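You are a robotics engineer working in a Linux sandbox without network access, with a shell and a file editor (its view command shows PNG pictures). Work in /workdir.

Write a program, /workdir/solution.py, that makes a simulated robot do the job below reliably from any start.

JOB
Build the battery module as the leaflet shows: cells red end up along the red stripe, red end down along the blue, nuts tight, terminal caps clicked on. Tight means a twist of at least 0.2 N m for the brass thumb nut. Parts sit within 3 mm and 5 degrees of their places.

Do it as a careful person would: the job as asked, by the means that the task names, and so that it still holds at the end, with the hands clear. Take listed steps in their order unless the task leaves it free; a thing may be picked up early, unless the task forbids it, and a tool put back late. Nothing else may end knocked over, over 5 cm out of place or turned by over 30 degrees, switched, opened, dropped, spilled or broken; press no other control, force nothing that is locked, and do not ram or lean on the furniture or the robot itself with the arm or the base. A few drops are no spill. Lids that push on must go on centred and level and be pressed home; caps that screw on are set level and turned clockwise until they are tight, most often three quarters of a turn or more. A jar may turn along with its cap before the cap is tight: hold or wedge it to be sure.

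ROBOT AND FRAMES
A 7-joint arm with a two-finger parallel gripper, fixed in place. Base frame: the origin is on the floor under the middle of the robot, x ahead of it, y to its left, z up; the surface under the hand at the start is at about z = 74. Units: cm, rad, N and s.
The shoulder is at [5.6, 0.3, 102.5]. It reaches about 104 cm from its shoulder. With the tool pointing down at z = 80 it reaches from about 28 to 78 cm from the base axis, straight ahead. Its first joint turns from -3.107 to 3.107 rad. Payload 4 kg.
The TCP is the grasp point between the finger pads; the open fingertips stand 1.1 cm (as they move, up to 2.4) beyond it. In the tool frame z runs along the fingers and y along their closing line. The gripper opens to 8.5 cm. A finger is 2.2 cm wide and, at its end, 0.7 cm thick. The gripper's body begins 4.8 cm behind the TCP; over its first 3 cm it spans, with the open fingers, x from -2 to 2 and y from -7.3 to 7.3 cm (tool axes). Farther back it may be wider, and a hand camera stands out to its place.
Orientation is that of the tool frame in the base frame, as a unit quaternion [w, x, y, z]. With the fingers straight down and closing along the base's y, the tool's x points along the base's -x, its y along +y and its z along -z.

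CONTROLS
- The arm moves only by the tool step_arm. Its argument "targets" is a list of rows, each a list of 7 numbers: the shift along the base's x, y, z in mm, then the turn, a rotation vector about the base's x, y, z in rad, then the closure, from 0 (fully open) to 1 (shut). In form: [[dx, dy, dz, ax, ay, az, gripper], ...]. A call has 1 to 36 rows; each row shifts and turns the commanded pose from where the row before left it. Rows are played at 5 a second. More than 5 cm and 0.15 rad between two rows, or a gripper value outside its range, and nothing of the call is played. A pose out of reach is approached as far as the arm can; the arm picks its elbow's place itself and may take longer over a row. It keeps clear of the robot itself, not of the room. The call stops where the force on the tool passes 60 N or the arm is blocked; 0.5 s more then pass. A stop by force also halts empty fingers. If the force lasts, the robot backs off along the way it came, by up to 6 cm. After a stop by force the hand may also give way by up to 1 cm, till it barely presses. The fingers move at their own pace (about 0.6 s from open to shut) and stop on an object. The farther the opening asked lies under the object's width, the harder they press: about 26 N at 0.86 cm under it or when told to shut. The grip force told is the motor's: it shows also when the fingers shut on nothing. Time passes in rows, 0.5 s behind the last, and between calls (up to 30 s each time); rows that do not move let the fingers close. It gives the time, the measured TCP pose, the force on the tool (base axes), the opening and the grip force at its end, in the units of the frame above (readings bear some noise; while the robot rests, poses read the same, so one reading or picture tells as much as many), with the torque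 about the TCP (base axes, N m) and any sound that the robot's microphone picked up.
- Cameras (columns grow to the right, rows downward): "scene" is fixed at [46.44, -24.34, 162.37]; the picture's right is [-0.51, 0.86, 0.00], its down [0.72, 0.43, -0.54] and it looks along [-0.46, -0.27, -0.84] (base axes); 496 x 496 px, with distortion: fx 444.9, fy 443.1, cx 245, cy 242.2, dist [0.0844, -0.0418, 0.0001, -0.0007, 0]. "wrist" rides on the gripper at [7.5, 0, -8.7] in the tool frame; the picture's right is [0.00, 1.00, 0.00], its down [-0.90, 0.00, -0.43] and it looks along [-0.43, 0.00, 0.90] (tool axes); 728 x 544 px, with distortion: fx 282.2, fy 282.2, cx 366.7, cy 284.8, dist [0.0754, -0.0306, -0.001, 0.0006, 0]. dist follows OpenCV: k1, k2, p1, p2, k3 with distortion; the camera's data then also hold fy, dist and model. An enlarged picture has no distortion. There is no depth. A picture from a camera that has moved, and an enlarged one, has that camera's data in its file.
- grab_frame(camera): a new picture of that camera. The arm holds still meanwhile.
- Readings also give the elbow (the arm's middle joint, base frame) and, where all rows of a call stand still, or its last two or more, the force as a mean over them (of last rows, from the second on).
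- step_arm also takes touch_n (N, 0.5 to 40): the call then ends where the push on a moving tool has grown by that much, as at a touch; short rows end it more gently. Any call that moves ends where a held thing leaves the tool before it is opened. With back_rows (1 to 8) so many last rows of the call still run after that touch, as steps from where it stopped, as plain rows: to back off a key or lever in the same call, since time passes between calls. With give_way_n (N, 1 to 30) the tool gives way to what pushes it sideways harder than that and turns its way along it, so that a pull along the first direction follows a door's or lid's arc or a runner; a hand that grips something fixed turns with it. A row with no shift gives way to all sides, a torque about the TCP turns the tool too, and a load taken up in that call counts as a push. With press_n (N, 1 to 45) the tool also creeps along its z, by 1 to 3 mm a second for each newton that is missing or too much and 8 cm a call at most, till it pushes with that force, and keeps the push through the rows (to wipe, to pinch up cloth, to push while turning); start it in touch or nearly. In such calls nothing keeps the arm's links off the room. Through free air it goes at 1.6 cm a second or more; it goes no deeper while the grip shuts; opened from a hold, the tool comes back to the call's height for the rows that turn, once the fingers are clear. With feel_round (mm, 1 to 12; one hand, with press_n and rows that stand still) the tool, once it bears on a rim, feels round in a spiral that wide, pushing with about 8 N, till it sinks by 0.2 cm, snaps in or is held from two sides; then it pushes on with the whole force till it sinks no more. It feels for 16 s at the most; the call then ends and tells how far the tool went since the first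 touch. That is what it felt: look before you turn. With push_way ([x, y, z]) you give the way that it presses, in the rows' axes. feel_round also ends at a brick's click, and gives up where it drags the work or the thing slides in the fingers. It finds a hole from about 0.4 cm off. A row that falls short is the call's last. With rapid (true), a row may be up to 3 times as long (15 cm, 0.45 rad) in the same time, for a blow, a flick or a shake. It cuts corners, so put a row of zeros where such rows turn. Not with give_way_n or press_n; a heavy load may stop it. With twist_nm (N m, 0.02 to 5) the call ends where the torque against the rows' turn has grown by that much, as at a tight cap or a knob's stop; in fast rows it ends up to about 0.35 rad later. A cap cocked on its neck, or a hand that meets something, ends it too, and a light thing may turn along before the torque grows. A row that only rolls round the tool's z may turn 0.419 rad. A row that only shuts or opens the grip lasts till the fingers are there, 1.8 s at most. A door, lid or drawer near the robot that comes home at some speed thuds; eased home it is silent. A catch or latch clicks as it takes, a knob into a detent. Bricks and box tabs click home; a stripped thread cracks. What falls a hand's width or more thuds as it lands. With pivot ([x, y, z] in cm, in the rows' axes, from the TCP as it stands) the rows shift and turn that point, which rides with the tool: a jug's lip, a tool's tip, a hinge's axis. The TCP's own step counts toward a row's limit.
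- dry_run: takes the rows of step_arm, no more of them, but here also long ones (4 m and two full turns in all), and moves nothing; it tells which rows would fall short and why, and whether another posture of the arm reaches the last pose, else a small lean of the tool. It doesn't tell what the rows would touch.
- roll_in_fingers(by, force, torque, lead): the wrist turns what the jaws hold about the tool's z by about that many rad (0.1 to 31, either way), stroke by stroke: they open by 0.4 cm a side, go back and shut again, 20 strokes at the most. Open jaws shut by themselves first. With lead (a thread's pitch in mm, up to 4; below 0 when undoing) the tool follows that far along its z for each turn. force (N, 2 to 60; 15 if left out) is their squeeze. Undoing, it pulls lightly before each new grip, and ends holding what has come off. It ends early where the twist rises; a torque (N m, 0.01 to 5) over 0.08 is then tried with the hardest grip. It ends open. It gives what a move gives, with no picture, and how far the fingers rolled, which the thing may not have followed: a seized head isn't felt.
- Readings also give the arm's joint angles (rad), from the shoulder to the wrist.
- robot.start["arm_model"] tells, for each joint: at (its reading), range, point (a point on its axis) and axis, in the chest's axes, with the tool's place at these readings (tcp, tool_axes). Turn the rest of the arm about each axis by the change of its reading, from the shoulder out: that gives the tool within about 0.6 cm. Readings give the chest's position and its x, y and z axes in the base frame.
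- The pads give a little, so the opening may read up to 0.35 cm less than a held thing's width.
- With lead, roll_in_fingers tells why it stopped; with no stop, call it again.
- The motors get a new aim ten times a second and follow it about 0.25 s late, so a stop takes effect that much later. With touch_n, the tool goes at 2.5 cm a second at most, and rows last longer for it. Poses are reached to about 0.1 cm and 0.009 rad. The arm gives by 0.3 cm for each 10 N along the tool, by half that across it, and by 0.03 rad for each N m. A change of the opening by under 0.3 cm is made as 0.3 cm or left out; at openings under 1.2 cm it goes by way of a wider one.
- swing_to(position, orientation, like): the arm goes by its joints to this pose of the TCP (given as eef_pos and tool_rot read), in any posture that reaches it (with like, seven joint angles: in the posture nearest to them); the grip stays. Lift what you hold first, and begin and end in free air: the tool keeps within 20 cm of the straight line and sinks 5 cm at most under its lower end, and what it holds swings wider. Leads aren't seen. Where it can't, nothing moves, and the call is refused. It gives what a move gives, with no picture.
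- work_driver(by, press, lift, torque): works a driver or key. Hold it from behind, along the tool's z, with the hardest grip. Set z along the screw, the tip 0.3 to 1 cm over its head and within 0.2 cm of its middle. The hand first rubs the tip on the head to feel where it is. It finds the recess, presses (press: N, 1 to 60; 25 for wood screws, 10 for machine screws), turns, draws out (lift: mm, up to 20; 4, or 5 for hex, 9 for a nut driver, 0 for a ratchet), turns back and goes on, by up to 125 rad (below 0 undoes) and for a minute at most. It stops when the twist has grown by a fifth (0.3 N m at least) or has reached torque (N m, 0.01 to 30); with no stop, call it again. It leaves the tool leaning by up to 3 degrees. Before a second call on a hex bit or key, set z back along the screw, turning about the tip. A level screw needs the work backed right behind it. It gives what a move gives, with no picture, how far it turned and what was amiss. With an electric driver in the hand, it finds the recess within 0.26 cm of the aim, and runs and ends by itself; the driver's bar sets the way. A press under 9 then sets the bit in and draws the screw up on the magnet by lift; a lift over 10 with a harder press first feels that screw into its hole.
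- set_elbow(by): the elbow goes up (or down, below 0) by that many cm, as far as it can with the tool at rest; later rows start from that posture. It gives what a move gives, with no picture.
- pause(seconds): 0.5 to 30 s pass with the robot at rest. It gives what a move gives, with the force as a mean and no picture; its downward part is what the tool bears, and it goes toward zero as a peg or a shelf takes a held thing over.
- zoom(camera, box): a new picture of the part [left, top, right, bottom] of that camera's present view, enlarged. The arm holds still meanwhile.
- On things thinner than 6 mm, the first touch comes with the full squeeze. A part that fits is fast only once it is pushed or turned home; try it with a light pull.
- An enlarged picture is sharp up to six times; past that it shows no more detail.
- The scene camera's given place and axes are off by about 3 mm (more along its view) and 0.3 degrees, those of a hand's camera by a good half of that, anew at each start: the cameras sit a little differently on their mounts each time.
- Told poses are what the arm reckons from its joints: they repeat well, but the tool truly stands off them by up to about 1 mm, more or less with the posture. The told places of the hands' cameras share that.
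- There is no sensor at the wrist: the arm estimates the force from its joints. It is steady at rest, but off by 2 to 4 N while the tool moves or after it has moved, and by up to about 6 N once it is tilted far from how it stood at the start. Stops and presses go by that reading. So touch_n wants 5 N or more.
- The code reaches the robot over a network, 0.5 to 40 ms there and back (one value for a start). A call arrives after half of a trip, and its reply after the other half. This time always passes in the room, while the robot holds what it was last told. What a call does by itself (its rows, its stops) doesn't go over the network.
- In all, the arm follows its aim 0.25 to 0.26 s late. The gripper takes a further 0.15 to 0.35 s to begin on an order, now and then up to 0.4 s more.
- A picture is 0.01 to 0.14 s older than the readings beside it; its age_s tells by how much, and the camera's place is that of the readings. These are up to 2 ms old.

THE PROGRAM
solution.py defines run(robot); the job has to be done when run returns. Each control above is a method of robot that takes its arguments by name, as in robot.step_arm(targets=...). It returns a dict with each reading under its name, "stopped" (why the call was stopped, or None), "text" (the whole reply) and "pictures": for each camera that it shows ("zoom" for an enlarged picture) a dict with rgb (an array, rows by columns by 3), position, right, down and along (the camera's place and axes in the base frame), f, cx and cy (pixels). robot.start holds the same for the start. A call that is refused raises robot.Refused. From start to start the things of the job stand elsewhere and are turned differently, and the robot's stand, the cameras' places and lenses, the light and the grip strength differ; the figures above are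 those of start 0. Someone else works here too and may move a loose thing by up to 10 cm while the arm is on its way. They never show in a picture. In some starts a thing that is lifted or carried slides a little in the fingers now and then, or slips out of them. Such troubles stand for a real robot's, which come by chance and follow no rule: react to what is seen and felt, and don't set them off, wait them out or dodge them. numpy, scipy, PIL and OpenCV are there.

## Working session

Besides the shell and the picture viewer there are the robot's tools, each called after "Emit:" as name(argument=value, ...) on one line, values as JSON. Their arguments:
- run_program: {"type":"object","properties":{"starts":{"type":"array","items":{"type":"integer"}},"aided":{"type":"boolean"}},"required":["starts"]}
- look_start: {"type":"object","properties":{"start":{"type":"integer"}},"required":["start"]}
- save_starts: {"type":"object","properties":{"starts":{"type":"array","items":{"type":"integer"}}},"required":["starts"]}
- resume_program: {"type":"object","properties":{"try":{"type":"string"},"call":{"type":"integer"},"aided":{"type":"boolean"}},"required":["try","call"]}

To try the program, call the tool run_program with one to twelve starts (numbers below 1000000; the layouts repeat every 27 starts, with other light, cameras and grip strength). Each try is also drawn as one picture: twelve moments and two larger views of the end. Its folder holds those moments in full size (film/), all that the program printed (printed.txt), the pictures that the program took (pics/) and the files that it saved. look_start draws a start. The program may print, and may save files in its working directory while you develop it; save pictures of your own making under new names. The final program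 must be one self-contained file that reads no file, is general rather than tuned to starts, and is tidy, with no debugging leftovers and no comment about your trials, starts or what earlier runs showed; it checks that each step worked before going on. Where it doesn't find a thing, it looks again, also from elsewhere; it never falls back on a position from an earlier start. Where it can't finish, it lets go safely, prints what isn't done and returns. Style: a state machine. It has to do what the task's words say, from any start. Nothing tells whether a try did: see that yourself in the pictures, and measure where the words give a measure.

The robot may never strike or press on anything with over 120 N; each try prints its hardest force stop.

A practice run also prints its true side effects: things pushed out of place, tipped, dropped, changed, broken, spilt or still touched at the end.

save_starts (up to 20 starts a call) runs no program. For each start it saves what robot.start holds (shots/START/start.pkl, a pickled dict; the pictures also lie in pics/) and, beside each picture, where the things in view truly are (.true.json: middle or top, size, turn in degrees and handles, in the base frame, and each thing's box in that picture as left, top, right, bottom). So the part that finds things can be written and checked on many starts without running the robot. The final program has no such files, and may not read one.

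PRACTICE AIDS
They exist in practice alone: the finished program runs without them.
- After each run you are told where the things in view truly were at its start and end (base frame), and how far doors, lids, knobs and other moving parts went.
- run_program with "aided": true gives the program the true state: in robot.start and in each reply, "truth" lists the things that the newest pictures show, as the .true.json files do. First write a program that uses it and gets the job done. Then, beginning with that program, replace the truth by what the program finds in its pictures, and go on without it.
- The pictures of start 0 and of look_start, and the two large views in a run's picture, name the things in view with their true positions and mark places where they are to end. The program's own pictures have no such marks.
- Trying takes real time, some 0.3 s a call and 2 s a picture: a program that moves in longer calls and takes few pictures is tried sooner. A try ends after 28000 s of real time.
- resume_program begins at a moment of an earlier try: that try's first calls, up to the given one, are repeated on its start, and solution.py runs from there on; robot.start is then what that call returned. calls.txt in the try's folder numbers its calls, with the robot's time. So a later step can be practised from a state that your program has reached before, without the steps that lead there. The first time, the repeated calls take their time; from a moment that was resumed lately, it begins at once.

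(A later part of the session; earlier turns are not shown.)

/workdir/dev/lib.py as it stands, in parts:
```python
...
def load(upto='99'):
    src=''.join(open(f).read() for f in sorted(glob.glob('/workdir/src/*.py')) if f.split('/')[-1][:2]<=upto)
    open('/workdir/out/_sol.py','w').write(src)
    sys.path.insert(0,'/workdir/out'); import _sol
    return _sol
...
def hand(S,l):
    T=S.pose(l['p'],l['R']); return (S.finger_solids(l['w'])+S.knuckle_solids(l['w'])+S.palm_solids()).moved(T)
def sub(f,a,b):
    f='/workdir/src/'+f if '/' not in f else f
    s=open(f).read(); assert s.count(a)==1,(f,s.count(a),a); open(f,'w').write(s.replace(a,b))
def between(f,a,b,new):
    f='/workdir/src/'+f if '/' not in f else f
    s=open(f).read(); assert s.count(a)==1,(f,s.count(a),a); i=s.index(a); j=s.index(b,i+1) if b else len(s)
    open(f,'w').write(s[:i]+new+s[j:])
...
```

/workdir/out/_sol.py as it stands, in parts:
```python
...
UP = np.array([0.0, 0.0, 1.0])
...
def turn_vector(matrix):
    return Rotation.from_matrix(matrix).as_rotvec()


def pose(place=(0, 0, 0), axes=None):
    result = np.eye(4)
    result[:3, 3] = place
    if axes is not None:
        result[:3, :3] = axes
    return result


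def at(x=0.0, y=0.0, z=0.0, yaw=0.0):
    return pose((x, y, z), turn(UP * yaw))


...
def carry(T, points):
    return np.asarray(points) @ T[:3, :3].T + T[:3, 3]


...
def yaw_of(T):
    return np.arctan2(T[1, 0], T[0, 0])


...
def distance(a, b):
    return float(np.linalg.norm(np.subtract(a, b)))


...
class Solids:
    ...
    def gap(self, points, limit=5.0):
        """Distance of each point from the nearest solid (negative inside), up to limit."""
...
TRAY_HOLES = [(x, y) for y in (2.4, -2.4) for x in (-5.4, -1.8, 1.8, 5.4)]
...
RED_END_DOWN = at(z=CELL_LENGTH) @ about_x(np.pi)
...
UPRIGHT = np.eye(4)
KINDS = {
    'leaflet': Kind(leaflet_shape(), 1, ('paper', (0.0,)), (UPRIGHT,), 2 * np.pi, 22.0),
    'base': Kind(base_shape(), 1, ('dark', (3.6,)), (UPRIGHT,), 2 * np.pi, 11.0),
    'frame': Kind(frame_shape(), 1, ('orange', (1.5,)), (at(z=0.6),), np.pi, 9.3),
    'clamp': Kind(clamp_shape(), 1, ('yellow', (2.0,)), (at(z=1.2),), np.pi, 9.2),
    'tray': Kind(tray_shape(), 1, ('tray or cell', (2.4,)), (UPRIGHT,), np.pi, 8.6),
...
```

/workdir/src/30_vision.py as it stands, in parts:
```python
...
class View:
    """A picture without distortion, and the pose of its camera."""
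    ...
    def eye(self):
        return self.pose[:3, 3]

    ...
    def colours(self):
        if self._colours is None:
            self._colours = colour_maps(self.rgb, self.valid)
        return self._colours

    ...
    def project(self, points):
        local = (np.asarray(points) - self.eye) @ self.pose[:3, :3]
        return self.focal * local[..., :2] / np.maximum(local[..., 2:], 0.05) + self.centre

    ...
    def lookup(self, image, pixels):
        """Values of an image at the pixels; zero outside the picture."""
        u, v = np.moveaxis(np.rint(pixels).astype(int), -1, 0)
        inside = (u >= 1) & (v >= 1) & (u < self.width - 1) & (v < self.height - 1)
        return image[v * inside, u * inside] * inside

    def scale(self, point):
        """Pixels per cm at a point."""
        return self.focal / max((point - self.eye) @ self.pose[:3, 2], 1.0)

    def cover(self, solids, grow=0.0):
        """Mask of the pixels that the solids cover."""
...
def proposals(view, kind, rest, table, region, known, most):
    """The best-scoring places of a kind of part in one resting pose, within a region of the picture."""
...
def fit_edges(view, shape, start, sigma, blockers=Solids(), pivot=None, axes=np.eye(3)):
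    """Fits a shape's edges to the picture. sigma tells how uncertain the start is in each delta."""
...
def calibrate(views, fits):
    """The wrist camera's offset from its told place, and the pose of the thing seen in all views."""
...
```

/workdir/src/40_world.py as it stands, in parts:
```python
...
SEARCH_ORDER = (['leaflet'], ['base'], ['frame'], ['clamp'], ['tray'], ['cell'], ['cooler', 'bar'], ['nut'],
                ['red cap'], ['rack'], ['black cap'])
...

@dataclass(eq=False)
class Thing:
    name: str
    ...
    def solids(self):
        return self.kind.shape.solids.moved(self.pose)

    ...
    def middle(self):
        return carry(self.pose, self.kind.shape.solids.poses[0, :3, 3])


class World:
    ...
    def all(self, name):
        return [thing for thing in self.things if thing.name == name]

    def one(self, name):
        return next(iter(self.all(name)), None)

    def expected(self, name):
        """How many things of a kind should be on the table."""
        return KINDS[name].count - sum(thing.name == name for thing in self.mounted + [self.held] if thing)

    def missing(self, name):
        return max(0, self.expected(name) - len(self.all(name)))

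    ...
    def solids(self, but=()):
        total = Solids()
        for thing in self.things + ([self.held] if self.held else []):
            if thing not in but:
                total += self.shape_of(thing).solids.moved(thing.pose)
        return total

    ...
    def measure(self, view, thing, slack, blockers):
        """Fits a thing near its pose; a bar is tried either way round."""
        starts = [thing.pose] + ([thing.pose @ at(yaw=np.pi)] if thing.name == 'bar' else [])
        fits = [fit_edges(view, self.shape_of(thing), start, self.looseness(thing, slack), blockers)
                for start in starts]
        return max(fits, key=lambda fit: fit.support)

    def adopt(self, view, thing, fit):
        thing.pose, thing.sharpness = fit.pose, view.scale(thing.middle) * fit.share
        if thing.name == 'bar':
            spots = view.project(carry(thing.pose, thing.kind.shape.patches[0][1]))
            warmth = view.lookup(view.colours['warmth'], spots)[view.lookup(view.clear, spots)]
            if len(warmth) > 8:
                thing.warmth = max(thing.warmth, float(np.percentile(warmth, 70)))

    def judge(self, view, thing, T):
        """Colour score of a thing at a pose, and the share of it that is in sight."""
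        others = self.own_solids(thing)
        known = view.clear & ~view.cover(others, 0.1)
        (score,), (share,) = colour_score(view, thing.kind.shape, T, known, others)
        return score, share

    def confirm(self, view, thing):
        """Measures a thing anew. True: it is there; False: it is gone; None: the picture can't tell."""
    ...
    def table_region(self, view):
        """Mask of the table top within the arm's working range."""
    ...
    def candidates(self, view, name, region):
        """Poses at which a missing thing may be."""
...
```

View /workdir/out/a.png

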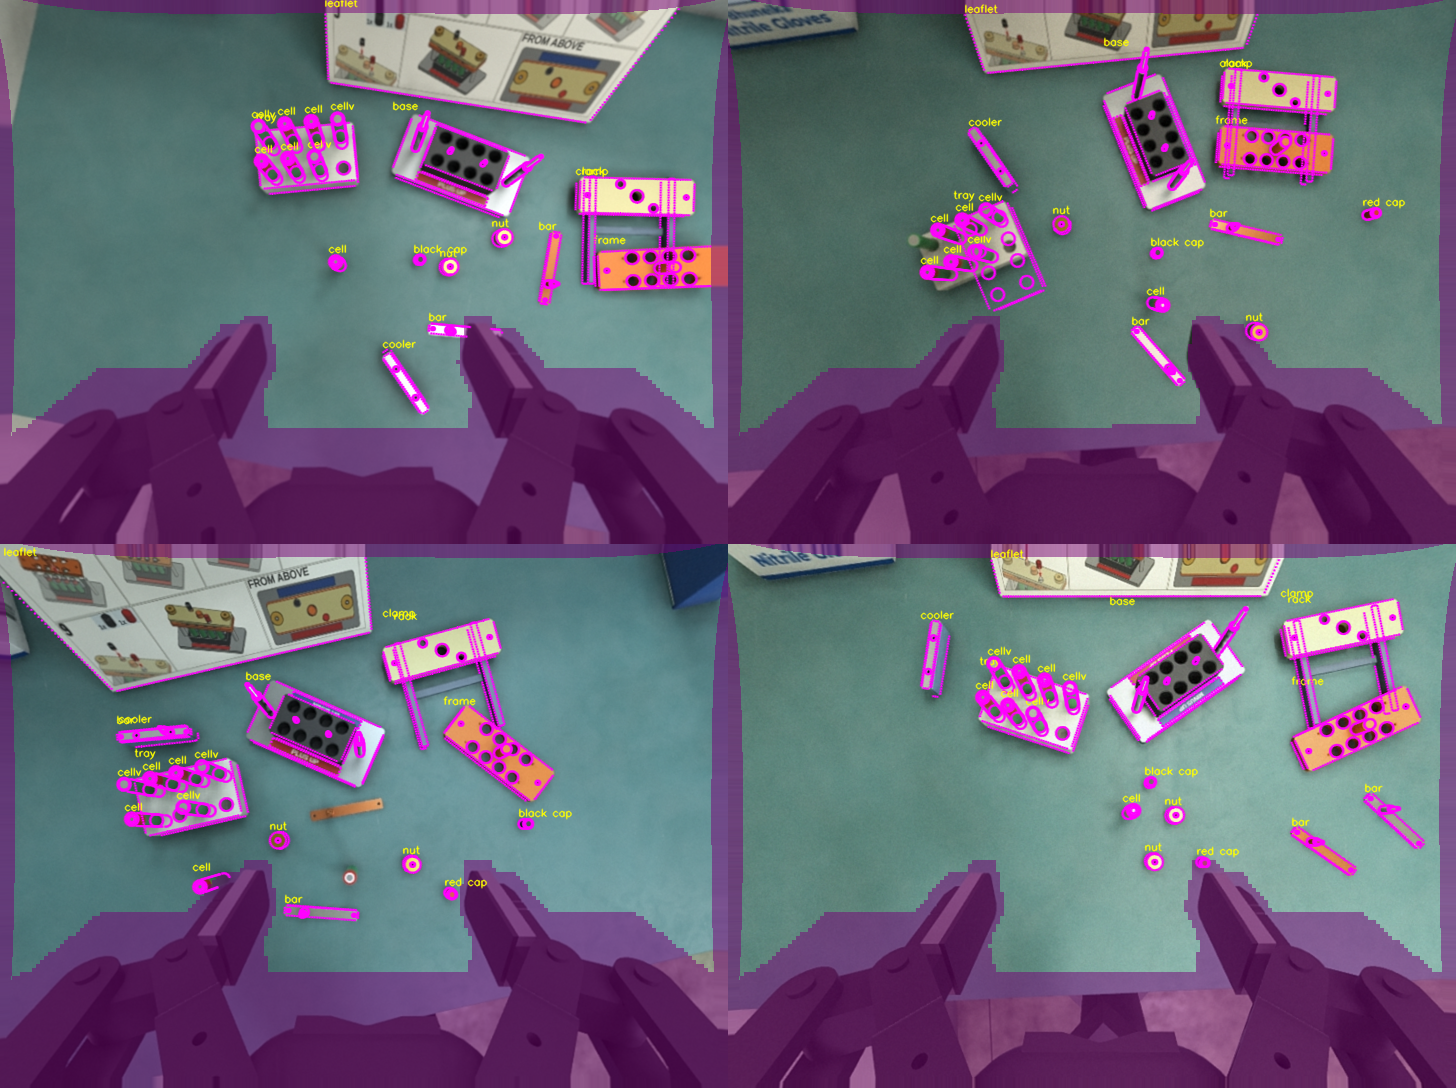

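```bash
cd /workdir && python - <<'E'
import sys; sys.path.insert(0,'dev')
from lib import *
between('40_world.py','    def candidates(self',None,'''    def candidates(self, view, name, region):
        """Poses at which a thing of this name may be."""
        kind = KINDS[name]
        known = view.clear & ~view.cover(self.solids(), 0.1)
        starts = [start for rest in kind.rests
                  for start in proposals(view, kind, rest, self.table, region & known, known, self.missing(name) + 1)]
        if name == 'cell' and self.one('tray'):
            holes = [self.one('tray').pose @ at(x, y, 0.4) for x, y in TRAY_HOLES]
            starts += [hole @ rest for hole in holes for rest in (UPRIGHT, RED_END_DOWN)
                       if all(distance(cell.middle[:2], hole[:2, 3]) > 1.5 for cell in self.all('cell'))]
        return starts

    def seek(self, view, names, region):
        """Things that match where the picture shows something unknown, the best first."""
        found = []
        for name in filter(self.expected, names):
            for start in self.candidates(view, name, region):
                thing = Thing(name, start)
                fit = self.measure(view, thing, 0.8 if name == 'frame' else 0.25, self.solids())
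                score, share = self.judge(view, thing, fit.pose)
                if score > 0.65 and fit.support > 0.5 and share > (0.25 if name in ('leaflet', 'rack') else 0.45):
                    self.adopt(view, thing, fit)
                    thing.merit = score + fit.support + 0.4 * share
                    found.append(thing)
        return sorted(found, key=lambda thing: -thing.merit)

    @staticmethod
    def same_place(view, a, b):
        if a.name == b.name == 'cell':
            return distance(a.middle, b.middle) < 1.6
        covers = view.cover(a.solids), view.cover(b.solids)
        return (covers[0] & covers[1]).sum() > 0.4 * min(covers[0].sum(), covers[1].sum())

    def update(self, view):
        """Checks what is known against a picture and takes in what is new.

        Things that the picture leaves in doubt compete with what is found in it.
        """
        doubted = []
        for thing in list(self.things):
            there = self.confirm(view, thing)
            if there is None:
                doubted.append(thing)
            elif not there:
                self.things.remove(thing)
        region = self.table_region(view)
        for names in SEARCH_ORDER:
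            old = [thing for thing in doubted if thing.name in names]
            self.things = [thing for thing in self.things if thing not in old]
            new = self.seek(view, names, region)
            for thing in old:
                near = any(other.name == thing.name and distance(other.middle, thing.middle) < 14 for other in new)
                thing.merit -= 0.3 if near else 0.01
            kept = [thing for thing in self.things if thing.name in names]
            self.things = [thing for thing in self.things if thing not in kept]
            rivals, kept = sorted(kept + old + new, key=lambda thing: -thing.merit), []
            for thing in rivals:
                room = sum(other.name == thing.name for other in kept) < self.expected(thing.name)
                if room and not any(self.same_place(view, thing, other) for other in kept
                                    if thing in new or other in new):
                    kept.append(thing)
            self.things += kept
''')
between('40_world.py','    def confirm(self','    # ---- the whole','''    def confirm(self, view, thing):
        """Measures a thing anew. True: it is there; False: it is gone; None: the picture can't tell."""
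        score, share = self.judge(view, thing, thing.pose)
        if share < 0.35:
            return None
        fit = self.measure(view, thing, 0.35, self.solids(but=[thing]))
        fitted, _ = self.judge(view, thing, fit.pose)
        if fitted > 0.65 and fit.support > 0.55:
            thing.merit = max(thing.merit, fitted + fit.support + 0.4 * share)
            moved = distance(fit.pose[:3, 3], thing.pose[:3, 3]) > 0.4 and fitted > score + 0.05
            if moved or view.scale(thing.middle) * fit.share > 0.7 * thing.sharpness:
                self.adopt(view, thing, fit)
            return True
        return False if share > 0.5 and (max(score, fitted) < 0.5 or fit.support < 0.25) else None

''')
E
TR=cell,tray python dev/t_survey.py 9 | cut -c1-100;  python dev/t_survey.py 0 2 3 7 10
```

```text
     tray new [ 21.1 -56.8  74. ] up1.0 yaw-180 col 0.94 share 1.00 sup 0.74
     tray new [ 21.1 -56.8  74. ] up1.0 yaw0 col 0.94 share 1.00 sup 0.73
     cell new [ -0.5 -40.1  74. ] up1.0 yaw0 col 0.98 share 1.00 sup 0.38
     cell new [ 19.7 -43.4  74. ] up1.0 yaw0 col 0.99 share 0.93 sup 0.63
     cell new [-15.8 -33.   74. ] up1.0 yaw-0 col 0.61 share 0.00 sup 0.27
     cell new [ 26.8 -54.5  74. ] up1.0 yaw0 col 0.93 share 0.76 sup 0.72
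     cell new [-14.8 -33.9  74. ] up1.0 yaw0 col 0.21 share 0.81 sup 0.37
     cell new [-14.7 -33.8  74. ] up1.0 yaw0 col 0.20 share 0.81 sup 0.32
     cell new [ 19.6 -59.4  74. ] up1.0 yaw0 col 0.90 share 0.79 sup 0.71
     cell new [ 25.7 -54.2  74. ] up1.0 yaw0 col 0.28 share 0.76 sup 0.76
     cell new [ 23.2 -59.4  74. ] up1.0 yaw0 col 0.87 share 0.79 sup 0.74
     cell new [-15.8 -33.   80.5] up-1.0 yaw-0 col 0.32 share 0.46 sup 0.29
     cell new [ -0.4 -49.7  80.5] up-1.0 yaw0 col 0.33 share 1.00 sup 0.46
     cell new [ -0.5 -40.1  80.5] up-1.0 yaw0 col 0.34 share 1.00 sup 0.38
     cell new [ -0.5 -40.1  80.5] up-1.0 yaw0 col 0.34 share 1.00 sup 0.42
     cell new [ 26.8 -59.4  80.5] up-1.0 yaw0 col 0.90 share 0.87 sup 0.96
     cell new [ 26.8 -54.5  80.5] up-1.0 yaw0 col 0.37 share 0.87 sup 0.71
     cell new [-25.1 -56.8  80.5] up-1.0 yaw0 col 0.37 share 0.87 sup 0.58
     cell new [ 19.8 -43.4  80.5] up-1.0 yaw0 col 0.39 share 0.96 sup 0.65
     cell new [ 23.2 -59.4  80.5] up-1.0 yaw0 col 0.36 share 0.87 sup 0.78
     cell new [ 26.5 -59.2  74.4] up1.0 yaw-180 col 0.38 share 0.78 sup 0.87
     cell new [ 26.5 -59.2  80.9] up-1.0 yaw-180 col 0.89 share 0.81 sup 0.94
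     cell new [ 22.9 -59.3  74.4] up1.0 yaw-180 col 0.87 share 0.78 sup 0.74
     cell new [ 22.9 -59.3  80.9] up-1.0 yaw-180 col 0.35 share 0.81 sup 0.74
     cell new [ 19.3 -59.3  74.4] up1.0 yaw-180 col 0.90 share 0.78 sup 0.73
     cell new [ 19.3 -59.3  80.9] up-1.0 yaw-180 col 0.36 share 0.81 sup 0.73
     cell new [ 15.7 -59.3  74.4] up1.0 yaw-180 col 0.39 share 0.86 sup 0.83
     cell new [ 15.7 -59.3  80.9] up-1.0 yaw-180 col 0.92 share 0.92 sup 0.91
     cell new [ 26.5 -54.4  74.4] up1.0 yaw-180 col 0.94 share 0.78 sup 0.72
     cell new [ 26.5 -54.4  80.9] up-1.0 yaw-180 col 0.38 share 0.81 sup 0.72
     cell new [ 23.3 -53.3  74.4] up1.0 yaw-180 col 0.10 share 0.84 sup 0.31
     cell new [ 23.9 -53.5  80.9] up-1.0 yaw-180 col 0.27 share 0.90 sup 0.30
     cell new [ 19.3 -54.4  74.4] up1.0 yaw-180 col 0.36 share 0.78 sup 0.84
     cell new [ 19.4 -54.5  80.9] up-1.0 yaw-180 col 0.85 share 0.90 sup 0.89
     cell new [ 15.1 -54.1  74.4] up1.0 yaw-180 col 0.23 share 0.85 sup 0.44
     cell new [ 15.1 -54.1  80.9] up-1.0 yaw-180 col 0.38 share 0.90 sup 0.49
9 1 1.7 {'cell': 1, 'bar': 1}
     tray known [ 21.  -56.8  74. ] up1.0 yaw-180 col 0.98 share 0.96 sup 0.96
     cell known [ 26.4 -59.4  80.5] up-1.0 yaw0 col 0.95 share 0.95 sup 0.93
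     cell known [ 15.6 -59.2  80.9] up-1.0 yaw-180 col 0.94 share 0.88 sup 0.94
     cell known [ 19.2 -54.3  80.9] up-1.0 yaw-180 col 0.85 share 0.88 sup 0.78
     cell known [ 19.6 -43.4  74. ] up1.0 yaw0 col 0.98 share 1.00 sup 0.59
     cell known [ 26.5 -54.4  74.4] up1.0 yaw-180 col 0.82 share 1.00 sup 0.82
     cell known [ 19.3 -59.1  74.4] up1.0 yaw-180 col 0.92 share 0.80 sup 0.68
     cell known [ 22.9 -59.1  74.4] up1.0 yaw-180 col 0.90 share 0.80 sup 0.75
     tray new [ 67.6 -14.6  74. ] up1.0 yaw150 col 0.65 share 0.96 sup 0.07
     cell new [-13.2 -70.9  74. ] up1.0 yaw-0 col 0.42 share 0.42 sup 0.33
     cell new [ 23.  -58.8  74. ] up1.0 yaw0 col 0.55 share 0.41 sup 0.91
     cell new [ 22.9 -58.9  80.5] up-1.0 yaw-0 col 0.45 share 0.37 sup 0.89
     cell new [ 22.8 -54.6  74.4] up1.0 yaw-180 col 0.23 share 0.80 sup 0.29
     cell new [ 23.1 -54.7  80.9] up-1.0 yaw-180 col 0.82 share 1.00 sup 0.22
     cell new [ 15.8 -54.2  74.4] up1.0 yaw-180 col 0.29 share 1.00 sup 0.45
     cell new [ 15.8 -54.3  80.9] up-1.0 yaw-180 col 0.43 share 0.90 sup 0.50
9 3 1.0 {'cell': 1}
    ['cell: d20.53 yaw0 tilt0/0', 'ni 0.10', 'co 0.89']
0 1 1.5 {'cell': 5, 'cooler': 1}
0 3 1.2 {}
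    ['ni 0.09', 'co 0.90']
2 1 1.1 {'tray': 1, 'cell': 7, 'bar': 1, 'rack': 1}
2 3 1.3 {}
    ['bar: d24.15 yaw-145 tilt0/0', 'ni 0.87', 'co 0.87', 'red cap: d1.03 yaw0 tilt0/0']
3 1 1.6 {'bar': 1}
3 3 0.9 {}
    ['ni 0.06', 'co 0.95']
7 1 1.5 {'cell': 2, 'bar': 1}
7 3 1.0 {}
    ['ni 0.04', 'bar: d0.19 yaw180 tilt0/0', 'co 0.47']
10 1 1.3 {'cell': 5, 'cooler': 1, 'nut': 1}
10 3 1.2 {}
    ['cooler: d0.79 yaw-0 tilt0/0', 'cell: d0.71 yaw0 tilt0/0', 'cell: d0.85 yaw0 tilt180/180', 'ni 0.07', 'co 0.90']
```

```bash
cd /workdir && python - <<'E'
import sys; sys.path.insert(0,'dev')
from lib import *
sub('40_world.py',"if score > 0.65 and fit.support > 0.5 and share","if convincing(score, fit) and share")
sub('40_world.py',"if fitted > 0.65 and fit.support > 0.55:","if convincing(fitted, fit):")
sub('40_world.py',"@dataclass(eq=False)\nclass Thing","""def convincing(colour, fit):
    return colour > 0.65 and fit.support > 0.3 and colour + fit.support > 1.28


@dataclass(eq=False)
class Thing""")
sub('40_world.py',"""            holes = [self.one('tray').pose @ at(x, y, 0.4) for x, y in TRAY_HOLES]
""","""            holes = [self.one('tray').pose @ at(x, y, 0.4) for x, y in TRAY_HOLES]
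            starts = [start for start in starts if self.one('tray').solids.gap(carry(start, UP * 3.25) - UP * 2) > 0]
""")
E
TR='bar,cooler,red cap' python dev/t_survey.py 2 | cut -c1-100; python -c "
import pickle
L=pickle.load(open('runs/008_start2/log.pkl','rb'))
print([(t['name'],t['centre'],t['yaw']) for t in L[0]['all'] if 'bar' in t['name'] or 'cap' in t['name']])"
```

```text
     cooler new [ 21.4 -34.6  74. ] up1.0 yaw173 col 0.92 share 0.57 sup 0.59
     cooler new [ 51.6 -34.2  74. ] up1.0 yaw165 col 0.87 share 1.00 sup 0.33
     bar new [ 24.6 -58.2  74. ] up1.0 yaw28 col 1.02 share 1.00 sup 0.77
     bar new [ 54.4 -30.5  74. ] up1.0 yaw-63 col 0.77 share 0.73 sup 0.35
     bar new [ 54.2 -32.   74. ] up1.0 yaw-44 col 0.92 share 0.81 sup 0.37
     red cap new [ 11.6 -73.4  74. ] up1.0 yaw0 col 1.01 share 1.00 sup 0.97
     red cap new [ 11.6 -73.4  74. ] up1.0 yaw0 col 1.01 share 1.00 sup 0.97
2 1 1.3 {'tray': 1, 'cell': 7, 'rack': 1}
     bar known [ 24.8 -57.9  74. ] up1.0 yaw28 col 1.02 share 1.00 sup 0.79
     cooler known [ 22.  -33.6  74. ] up1.0 yaw173 col 0.94 share 1.00 sup 0.58
     bar known [ 53.5 -32.8  74. ] up1.0 yaw-45 col 0.69 share 1.00 sup 0.39
     red cap known [ 12.  -72.9  74. ] up1.0 yaw0 col 0.99 share 1.00 sup 0.98
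     cooler new [ 62.1 -39.4  74. ] up1.0 yaw166 col 1.03 share 1.00 sup 0.88
     bar new [ 97.9 -36.9  74. ] up1.0 yaw-135 col 0.94 share 1.00 sup 0.53
     bar new [ 63.5 -39.7  74. ] up1.0 yaw-13 col 1.03 share 1.00 sup 0.51
2 3 1.3 {}
    ['bar: d24.15 yaw-145 tilt0/0', 'ni 0.87', 'co 0.87', 'red cap: d1.03 yaw0 tilt0/0']
[('nickel bus bar', [21.9, -33.9, 75.3], 173.0), ('copper bus bar', [24.5, -58.3, 75.3], -152.0), ('red terminal cap', [11.3, -73.7, 74.8], -152.0), ('black terminal cap', [33.1, -45.9, 74.8], -116.0)]
```

```bash
cd /workdir && python - <<'E'
import sys; sys.path.insert(0,'dev')
from lib import *
sub('40_world.py','''        """Measures a thing anew. True: it is there; False: it is gone; None: the picture can't tell."""''','''        """Measures a thing anew. True: it is there; False: it is gone; None: the picture leaves a doubt."""''')
sub('40_world.py','''            if moved or view.scale(thing.middle) * fit.share > 0.7 * thing.sharpness:
                self.adopt(view, thing, fit)
            return True
''','''            if moved or view.sharpness(thing.middle) * fit.share > 0.7 * thing.sharpness:
                self.adopt(view, thing, fit)
            return True if fit.support > 0.72 or thing.name in ('cell', 'base') else None
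''')
sub('40_world.py',"fit.pose, view.scale(thing.middle) * fit.share","fit.pose, view.sharpness(thing.middle) * fit.share")
sub('30_vision.py','''    def scale(self, point):
        """Pixels per cm at a point."""
        return self.focal / max((point - self.eye) @ self.pose[:3, 2], 1.0)
''','''    def sharpness(self, point):
        """Pixels per cm of the table's plane at a point."""
        return self.focal * abs(self.eye[2] - point[2]) / distance(self.eye, point) ** 2
''')
E
python dev/t_survey.py 0 2 3 7 9 10
cat > dev/t_cal.py <<'E'
import sys; sys.path.insert(0,'/workdir/dev')
from lib import *
S=load('40')
from PIL import Image
np.set_printoptions(precision=3,suppress=True)
for run,idx in (('006_start12',(3,4,5)),('005_start12',(10,11,12,13,14))):
    L=pickle.load(open(f'/workdir/runs/{run}/log.pkl','rb'))
    t=[t for t in L[idx[0]]['truth'] if 'base' in t['name']][0]
    T=S.at(*t['centre'][:2],74,np.radians(t['yaw']))
    vs=[S.View(L[i]['pic'],hand=hand(S,L[i])) for i in idx]
    sh=S.KINDS['base'].shape
    for it in range(2):
        t0=time.time()
        fs=[S.fit_edges(v,sh,T,np.array([.3,.3,.15,.004,.004,.02])) for v in vs]
        for f in fs: print('  ',f.pose[:3,3],round(np.degrees(S.yaw_of(f.pose)),2),round(f.support,2),round(f.share,2))
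        C,T=S.calibrate(vs,fs)
        print(C[:3,3],S.turn_vector(C[:3,:3]),T[:3,3],t['centre'],round(time.time()-t0,2))
L=pickle.load(open(f'/workdir/runs/006_start12/log.pkl','rb'))
N={'cool':('cooling plate','cooler'),'frame':('upper cell frame','frame'),'clamp':('clamp plate','clamp'),'ni':('nickel bus bar','bar'),'cu':('copper bus bar','bar'),'caps':('black terminal cap','black cap')}
for l in L:
    if l['tag'] in N:
        n,k=N[l['tag']]; t=[t for t in l['truth'] if t['name']==n][0]
        T=S.at(t['centre'][0]+.2,t['centre'][1]-.2,t['foot_top_z'][0]+.1,np.radians(t['yaw']+180*(l['tag']=='cu')+1))
        v=S.View(l['pic'],C,hand(S,l)); f=S.fit_edges(v,S.KINDS[k].shape,T,np.array([.3,.3,.3,.01,.01,.03]))
        print(l['tag'],f.pose[:3,3],f.pose[:2,2],round(np.degrees(S.yaw_of(f.pose)),2),round(f.support,2),t['centre'],t['tilt'])
E
python dev/t_cal.py
```

```text
0 1 1.4 {'cell': 5, 'cooler': 1}
0 3 1.0 {}
    ['ni 0.09', 'co 0.90']
2 1 1.1 {'tray': 1, 'cell': 7, 'bar': 1, 'rack': 1}
2 3 1.2 {}
    ['ni 0.04', 'co 0.87', 'red cap: d1.03 yaw0 tilt0/0']
3 1 1.6 {'bar': 1}
3 3 1.0 {}
    ['ni 0.06', 'co 0.96']
7 1 1.6 {'cell': 2, 'bar': 1}
7 3 1.1 {}
    ['ni 0.04', 'bar: d0.20 yaw180 tilt0/0', 'co 0.47']
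9 1 1.7 {'bar': 1}
9 3 1.0 {}
    ['ni 0.10', 'co 0.89']
10 1 1.4 {'cell': 5, 'cooler': 1, 'nut': 1}
10 3 1.1 {}
    ['cooler: d0.79 yaw-0 tilt0/0', 'ni 0.00', 'co 0.06']Traceback (most recent call last):
  File "/workdir/dev/t_cal.py", line 8, in <module>
    t=[t for t in L[idx[0]]['truth'] if 'base' in t['name']][0]
                  ~~~~~~~~~^^^^^^^^^
TypeError: 'NoneType' object is not iterable
```

```bash
cd /workdir && python - <<'E'
import sys; sys.path.insert(0,'dev')
from lib import *
between('40_world.py','    def adopt(self','    def judge','''    @staticmethod
    def adopt(view, thing, fit):
        thing.pose, thing.sharpness = fit.pose, view.sharpness(thing.middle) * fit.share

    @staticmethod
    def note_warmth(view, bar, T):
        spots = view.project(carry(T, bar.kind.shape.patches[0][1]))
        warmth = view.lookup(view.colours['warmth'], spots)[view.lookup(view.clear, spots)]
        if len(warmth) > 8:
            bar.warmth = max(bar.warmth, float(np.percentile(warmth, 70)))

''')
sub('40_world.py','''            thing.merit = max(thing.merit, fitted''','''            if thing.name == 'bar':
                self.note_warmth(view, thing, fit.pose)
            thing.merit = max(thing.merit, fitted''')
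sub('40_world.py','''                    thing.merit = score + fit.support + 0.4 * share
''','''                    thing.merit = score + fit.support + 0.4 * share
                    if name == 'bar':
                        self.note_warmth(view, thing, fit.pose)
''')
sub('40_world.py','''                near = any(other.name == thing.name and distance(other.middle, thing.middle) < 14 for other in new)
                thing.merit -= 0.3 if near else 0.01
''','''                near = [other for other in new if other.name == thing.name and distance(other.middle, thing.middle) < 14]
                thing.merit -= 0.3 if near else 0.01
                for other in near:
                    if distance(other.middle, thing.middle) < 1.5:
                        other.warmth = max(other.warmth, thing.warmth)
''')
E
python - <<'E'
import sys; sys.path.insert(0,'/workdir/dev')
from lib import *
sub('dev/t_cal.py',"t=[t for t in L[idx[0]]['truth'] if 'base' in t['name']][0]","t=[t for t in TRUTH if 'base' in t['name']][0]")
sub('dev/t_cal.py',"t=[t for t in l['truth'] if t['name']==n][0]","t=[t for t in TRUTH if t['name']==n][0]")
sub('dev/t_cal.py',"np.set_print","import json\nTRUTH=json.load(open('/workdir/shots/12/pics/000_scene.true.json'))['things']\nnp.set_print")
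E
python dev/t_cal.py
```

```text
   [68.4  1.9 74. ] 109.0 0.0 0.0
   [68.4  1.9 74. ] 109.0 0.0 0.0
   [68.4  1.9 74. ] 109.0 0.0 0.0Traceback (most recent call last):
  File "/workdir/dev/t_cal.py", line 18, in <module>
    C,T=S.calibrate(vs,fs)
        ~~~~~~~~~~~^^^^^^^
  File "/workdir/out/_sol.py", line 830, in calibrate
    return unpack(least_squares(misfit, np.zeros(12), x_scale=sigma, loss='soft_l1').x)
                  ~~~~~~~~~~~~~^^^^^^^^^^^^^^^^^^^^^^^^^^^^^^^^^^^^^^^^^^^^^^^^^^^^^
    return func(*args, **kwargs)
    vector_fun = VectorFunction(
        fun_wrapped,
    ...<6 lines>...
        workers=workers
    )
    self._update_fun()
    ~~~~~~~~~~~~~~~~^^
    self.f = self.fun_wrapped(xp_copy(self.x))
             ~~~~~~~~~~~~~~~~^^^^^^^^^^^^^^^^^
    return np.atleast_1d(self.fun(x))
                         ~~~~~~~~^^^
    return self.f(x, *self.args, **self.kwargs)
           ~~~~~~^^^^^^^^^^^^^^^^^^^^^^^^^^^^^^
  File "/workdir/out/_sol.py", line 825, in misfit
    points, pixels, normals, trust = fit.matches
    ^^^^^^^^^^^^^^^^^^^^^^^^^^^^^^
ValueError: not enough values to unpack (expected 4, got 0)
```

```bash
cd /workdir && python - <<'E'
import pickle,numpy as np,json
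L=pickle.load(open('runs/006_start12/log.pkl','rb'))
l=L[3]; print(l['p'],l['w'],l['pic']['position'],l['pic']['along'])
print([(t['name'],t['centre']) for t in json.load(open('shots/12/pics/000_scene.true.json'))['things']][:3])
E
grep -n "base" runs/006_start12/solution.py runs/005_start12/solution.py | cut -c1-220 | head
```

```text
[52.64  0.5  78.86] 8.51 [60.1   0.44 87.71] [-0.4257  0.0035 -0.9048]
[('module base', [68.4, 1.9, 79.0]), ('cooling plate', [37.7, 16.6, 75.3]), ('upper cell frame', [44.2, -7.1, 75.6])]
runs/006_start12/solution.py:62:    view('base',b+[0,0,3],0.3,(-3,0,-12),11)
runs/006_start12/solution.py:63:    view('base',b+[0,0,3],0.3,(-3,9,-12),11)
runs/006_start12/solution.py:64:    view('base',b+[0,0,3],0.3,(-3,-9,-12),11)
runs/006_start12/solution.py:65:    view('base',b+[0,0,3],1.5,(0,0,-14),12)
runs/006_start12/solution.py:66:    view('base',b+[0,0,3],-1.2,(0,0,-14),12)
runs/005_start12/solution.py:51:    things={'base':(68.4,1.9,78),'cool':(37.7,16.6,76),'frame':(44.2,-7.1,75),'clamp':(71.7,-21.1,76),'tray':(63.3,28.5,78),'ni':(44.8,-20.9,74.5),'cu':(57.2,-31,74.5),'caps':(55,-3,74.5),
runs/005_start12/solution.py:55:            dist=24 if n in('base','frame','clamp','tray','caps','nuts') else 19
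```

```bash
cd /workdir && sed -i "s/(('006_start12',(3,4,5)),('005_start12',(10,11,12,13,14)))/(('005_start12',(10,11,12,13,14)),)/" dev/t_cal.py && python dev/t_cal.py
```

```text
   [68.4  1.9 74. ] 109.0 0.0 0.0
   [68.4  1.9 74. ] 109.0 0.0 0.0
   [68.4  1.9 74. ] 109.0 0.0 0.0
   [68.4  1.9 74. ] 109.0 0.0 0.0
   [68.4  1.9 74. ] 109.0 0.0 0.0Traceback (most recent call last):
  File "/workdir/dev/t_cal.py", line 18, in <module>
    C,T=S.calibrate(vs,fs)
        ~~~~~~~~~~~^^^^^^^
  File "/workdir/out/_sol.py", line 830, in calibrate
    return unpack(least_squares(misfit, np.zeros(12), x_scale=sigma, loss='soft_l1').x)
                  ~~~~~~~~~~~~~^^^^^^^^^^^^^^^^^^^^^^^^^^^^^^^^^^^^^^^^^^^^^^^^^^^^^
    return func(*args, **kwargs)
    vector_fun = VectorFunction(
        fun_wrapped,
    ...<6 lines>...
        workers=workers
    )
    self._update_fun()
    ~~~~~~~~~~~~~~~~^^
    self.f = self.fun_wrapped(xp_copy(self.x))
             ~~~~~~~~~~~~~~~~^^^^^^^^^^^^^^^^^
    return np.atleast_1d(self.fun(x))
                         ~~~~~~~~^^^
    return self.f(x, *self.args, **self.kwargs)
           ~~~~~~^^^^^^^^^^^^^^^^^^^^^^^^^^^^^^
  File "/workdir/out/_sol.py", line 825, in misfit
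    points, pixels, normals, trust = fit.matches
    ^^^^^^^^^^^^^^^^^^^^^^^^^^^^^^
ValueError: not enough values to unpack (expected 4, got 0)
```

```bash
cd /workdir && python - <<'E'
import pickle,numpy as np,json
L=pickle.load(open('runs/005_start12/log.pkl','rb'))
for l in L[10:15]: print(l['p'],l['w'],l['pic']['position'],l['pic']['along'],l['pic']['f'],l['pic']['cx'],l['pic']['cy'])
E
sed -n 44,70p runs/005_start12/solution.py | cut -c1-200
```

```text
[41.49 -7.1  89.81] 8.51 [48.94 -7.08 98.65] [-0.4268 -0.0022 -0.9043] 745.7 371.0 475.7
[43.49 -9.64 89.77] 8.51 [45.47 -2.43 98.53] [-0.1145 -0.4156 -0.9023] 745.7 371.0 475.7
[ 71.02 -18.63  90.91] 8.51 [ 73.01 -25.92  99.7 ] [-0.1147  0.4179 -0.9012] 745.7 371.0 475.7
[ 69.   -21.13  90.9 ] 8.51 [ 76.49 -21.14  99.7 ] [-0.4297  0.0047 -0.9029] 745.7 371.0 475.7
[ 70.98 -23.69  90.68] 8.51 [ 73.03 -16.49  99.44] [-0.1156 -0.416  -0.902 ] 745.7 371.0 475.7
    a.goto([50,10,100],down(0))
    for i in range(4): a.step([[0.3,0,0,0,0,0,0]])
    for i in range(2): a.step([[0,0,0,0,0,0,0]])
    for g in (0.2,0.4,0.6,0.7,0.8,0.9,1.0):
        a.step([[0,0,0,0,0,0,g]]); 
        if g in (0.4,0.8,1.0): a.pic(tag=f'grip{g}')
    a.g=0.0
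    things={'base':(68.4,1.9,78),'cool':(37.7,16.6,76),'frame':(44.2,-7.1,75),'clamp':(71.7,-21.1,76),'tray':(63.3,28.5,78),'ni':(44.8,-20.9,74.5),'cu':(57.2,-31,74.5),'caps':(55,-3,74.5),'nuts':(52,1
    for n,c in things.items():
        for yaw in (-1.3,0.0,1.3):
            R=down(yaw)
            dist=24 if n in('base','frame','clamp','tray','caps','nuts') else 19
            cam=np.array(c)+dist*np.array([np.cos(yaw)*0.2,np.sin(yaw)*0.2,0.98])
            p=cam-R@np.array([7.5,0,-8.7])
            a.goto(p,R)
            a.pic([364-140,205-105,364+140,205+105],tag=n)
    a.save()
```

```bash
cd /workdir && sed -i "s/(('005_start12',(10,11,12,13,14)),)/(('006_start12',(10,11,12,13,14)),('005_start12',(3,4,5)))/; s#runs/006_start12/log.pkl#runs/005_start12/log.pkl#" dev/t_cal.py && python dev/t_cal.py
```

```text
   [68.387  1.982 73.895] 108.96 0.84 0.98
   [68.382  1.943 73.825] 108.93 0.84 0.91
   [68.403  1.975 73.886] 109.04 0.9 0.9
   [68.368  1.883 73.871] 108.94 0.87 0.91
   [68.524  1.958 73.921] 108.98 0.81 0.84
[ 0.161 -0.116  0.09 ] [-0.001 -0.003  0.   ] [68.455  1.903 73.739] [68.4, 1.9, 79.0] 0.28
   [68.452  1.912 73.768] 108.88 0.84 0.98
   [68.46   1.879 73.724] 108.84 0.84 0.91
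   [68.457  1.902 73.733] 108.96 0.9 0.9
   [68.446  1.919 73.748] 108.86 0.87 0.91
   [68.468  1.895 73.795] 108.9 0.82 0.84
[ 0.164 -0.128  0.11 ] [-0.001 -0.003  0.   ] [68.455  1.903 73.717] [68.4, 1.9, 79.0] 0.29
   [68.527  1.929 73.878] 109.04 0.87 0.74
   [68.431  1.989 73.91 ] 108.92 0.83 1.0
   [68.351  1.912 73.903] 108.94 0.84 0.93
[ 0.133 -0.084  0.021] [-0.002 -0.001 -0.001] [68.44   1.895 73.855] [68.4, 1.9, 79.0] 0.15
   [68.439  1.896 73.833] 109.04 0.87 0.74
   [68.439  1.896 73.864] 108.93 0.83 1.0
   [68.442  1.896 73.858] 108.95 0.84 0.93
[ 0.137 -0.084  0.031] [-0.002 -0.001 -0.001] [68.44   1.896 73.845] [68.4, 1.9, 79.0] 0.24
cool [37.761 16.585 73.939] [-0.008  0.006] -89.74 0.86 [37.7, 16.6, 75.3] 0
cool [37.735 16.572 73.895] [0.002 0.   ] -89.77 0.75 [37.7, 16.6, 75.3] 0
cool [37.75  16.58  73.907] [ 0.    -0.007] -89.78 0.89 [37.7, 16.6, 75.3] 0
frame [44.197 -7.093 73.912] [ 0.    -0.001] 103.69 0.93 [44.2, -7.1, 75.6] 0
frame [44.185 -7.115 73.902] [ 0.003 -0.   ] 103.68 0.88 [44.2, -7.1, 75.6] 0
frame [44.208 -7.094 73.878] [ 0.    -0.001] 103.66 0.92 [44.2, -7.1, 75.6] 0
clamp [ 71.741 -21.135  75.056] [ 0.002 -0.003] -91.39 0.99 [71.7, -21.1, 75.6] 0
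clamp [ 71.731 -21.124  75.045] [ 0.004 -0.001] -91.39 0.92 [71.7, -21.1, 75.6] 0
clamp [ 71.761 -21.161  75.019] [0.    0.001] -91.43 0.99 [71.7, -21.1, 75.6] 0
ni [ 44.817 -20.943  73.838] [0.003 0.003] 8.86 0.84 [44.8, -20.9, 75.3] 0
ni [ 44.786 -20.971  73.865] [-0.     0.001] 8.8 0.97 [44.8, -20.9, 75.3] 0
ni [ 44.813 -20.97   73.855] [ 0.    -0.001] 8.87 0.9 [44.8, -20.9, 75.3] 0
cu [ 57.176 -31.061  73.856] [0.002 0.003] -4.26 0.9 [57.2, -31.0, 75.3] 0
cu [ 57.204 -31.073  73.851] [-0.     0.001] -4.18 0.95 [57.2, -31.0, 75.3] 0
cu [ 57.215 -31.088  73.829] [-0.    -0.003] -4.17 0.9 [57.2, -31.0, 75.3] 0
caps [56.156 -2.027 73.774] [-0.001 -0.008] 133.0 0.83 [56.2, -2.1, 74.8] 0
caps [56.15  -2.073 73.797] [ 0.006 -0.001] 133.0 0.91 [56.2, -2.1, 74.8] 0
caps [56.209 -2.145 73.777] [0.001 0.004] 133.0 0.94 [56.2, -2.1, 74.8] 0
```

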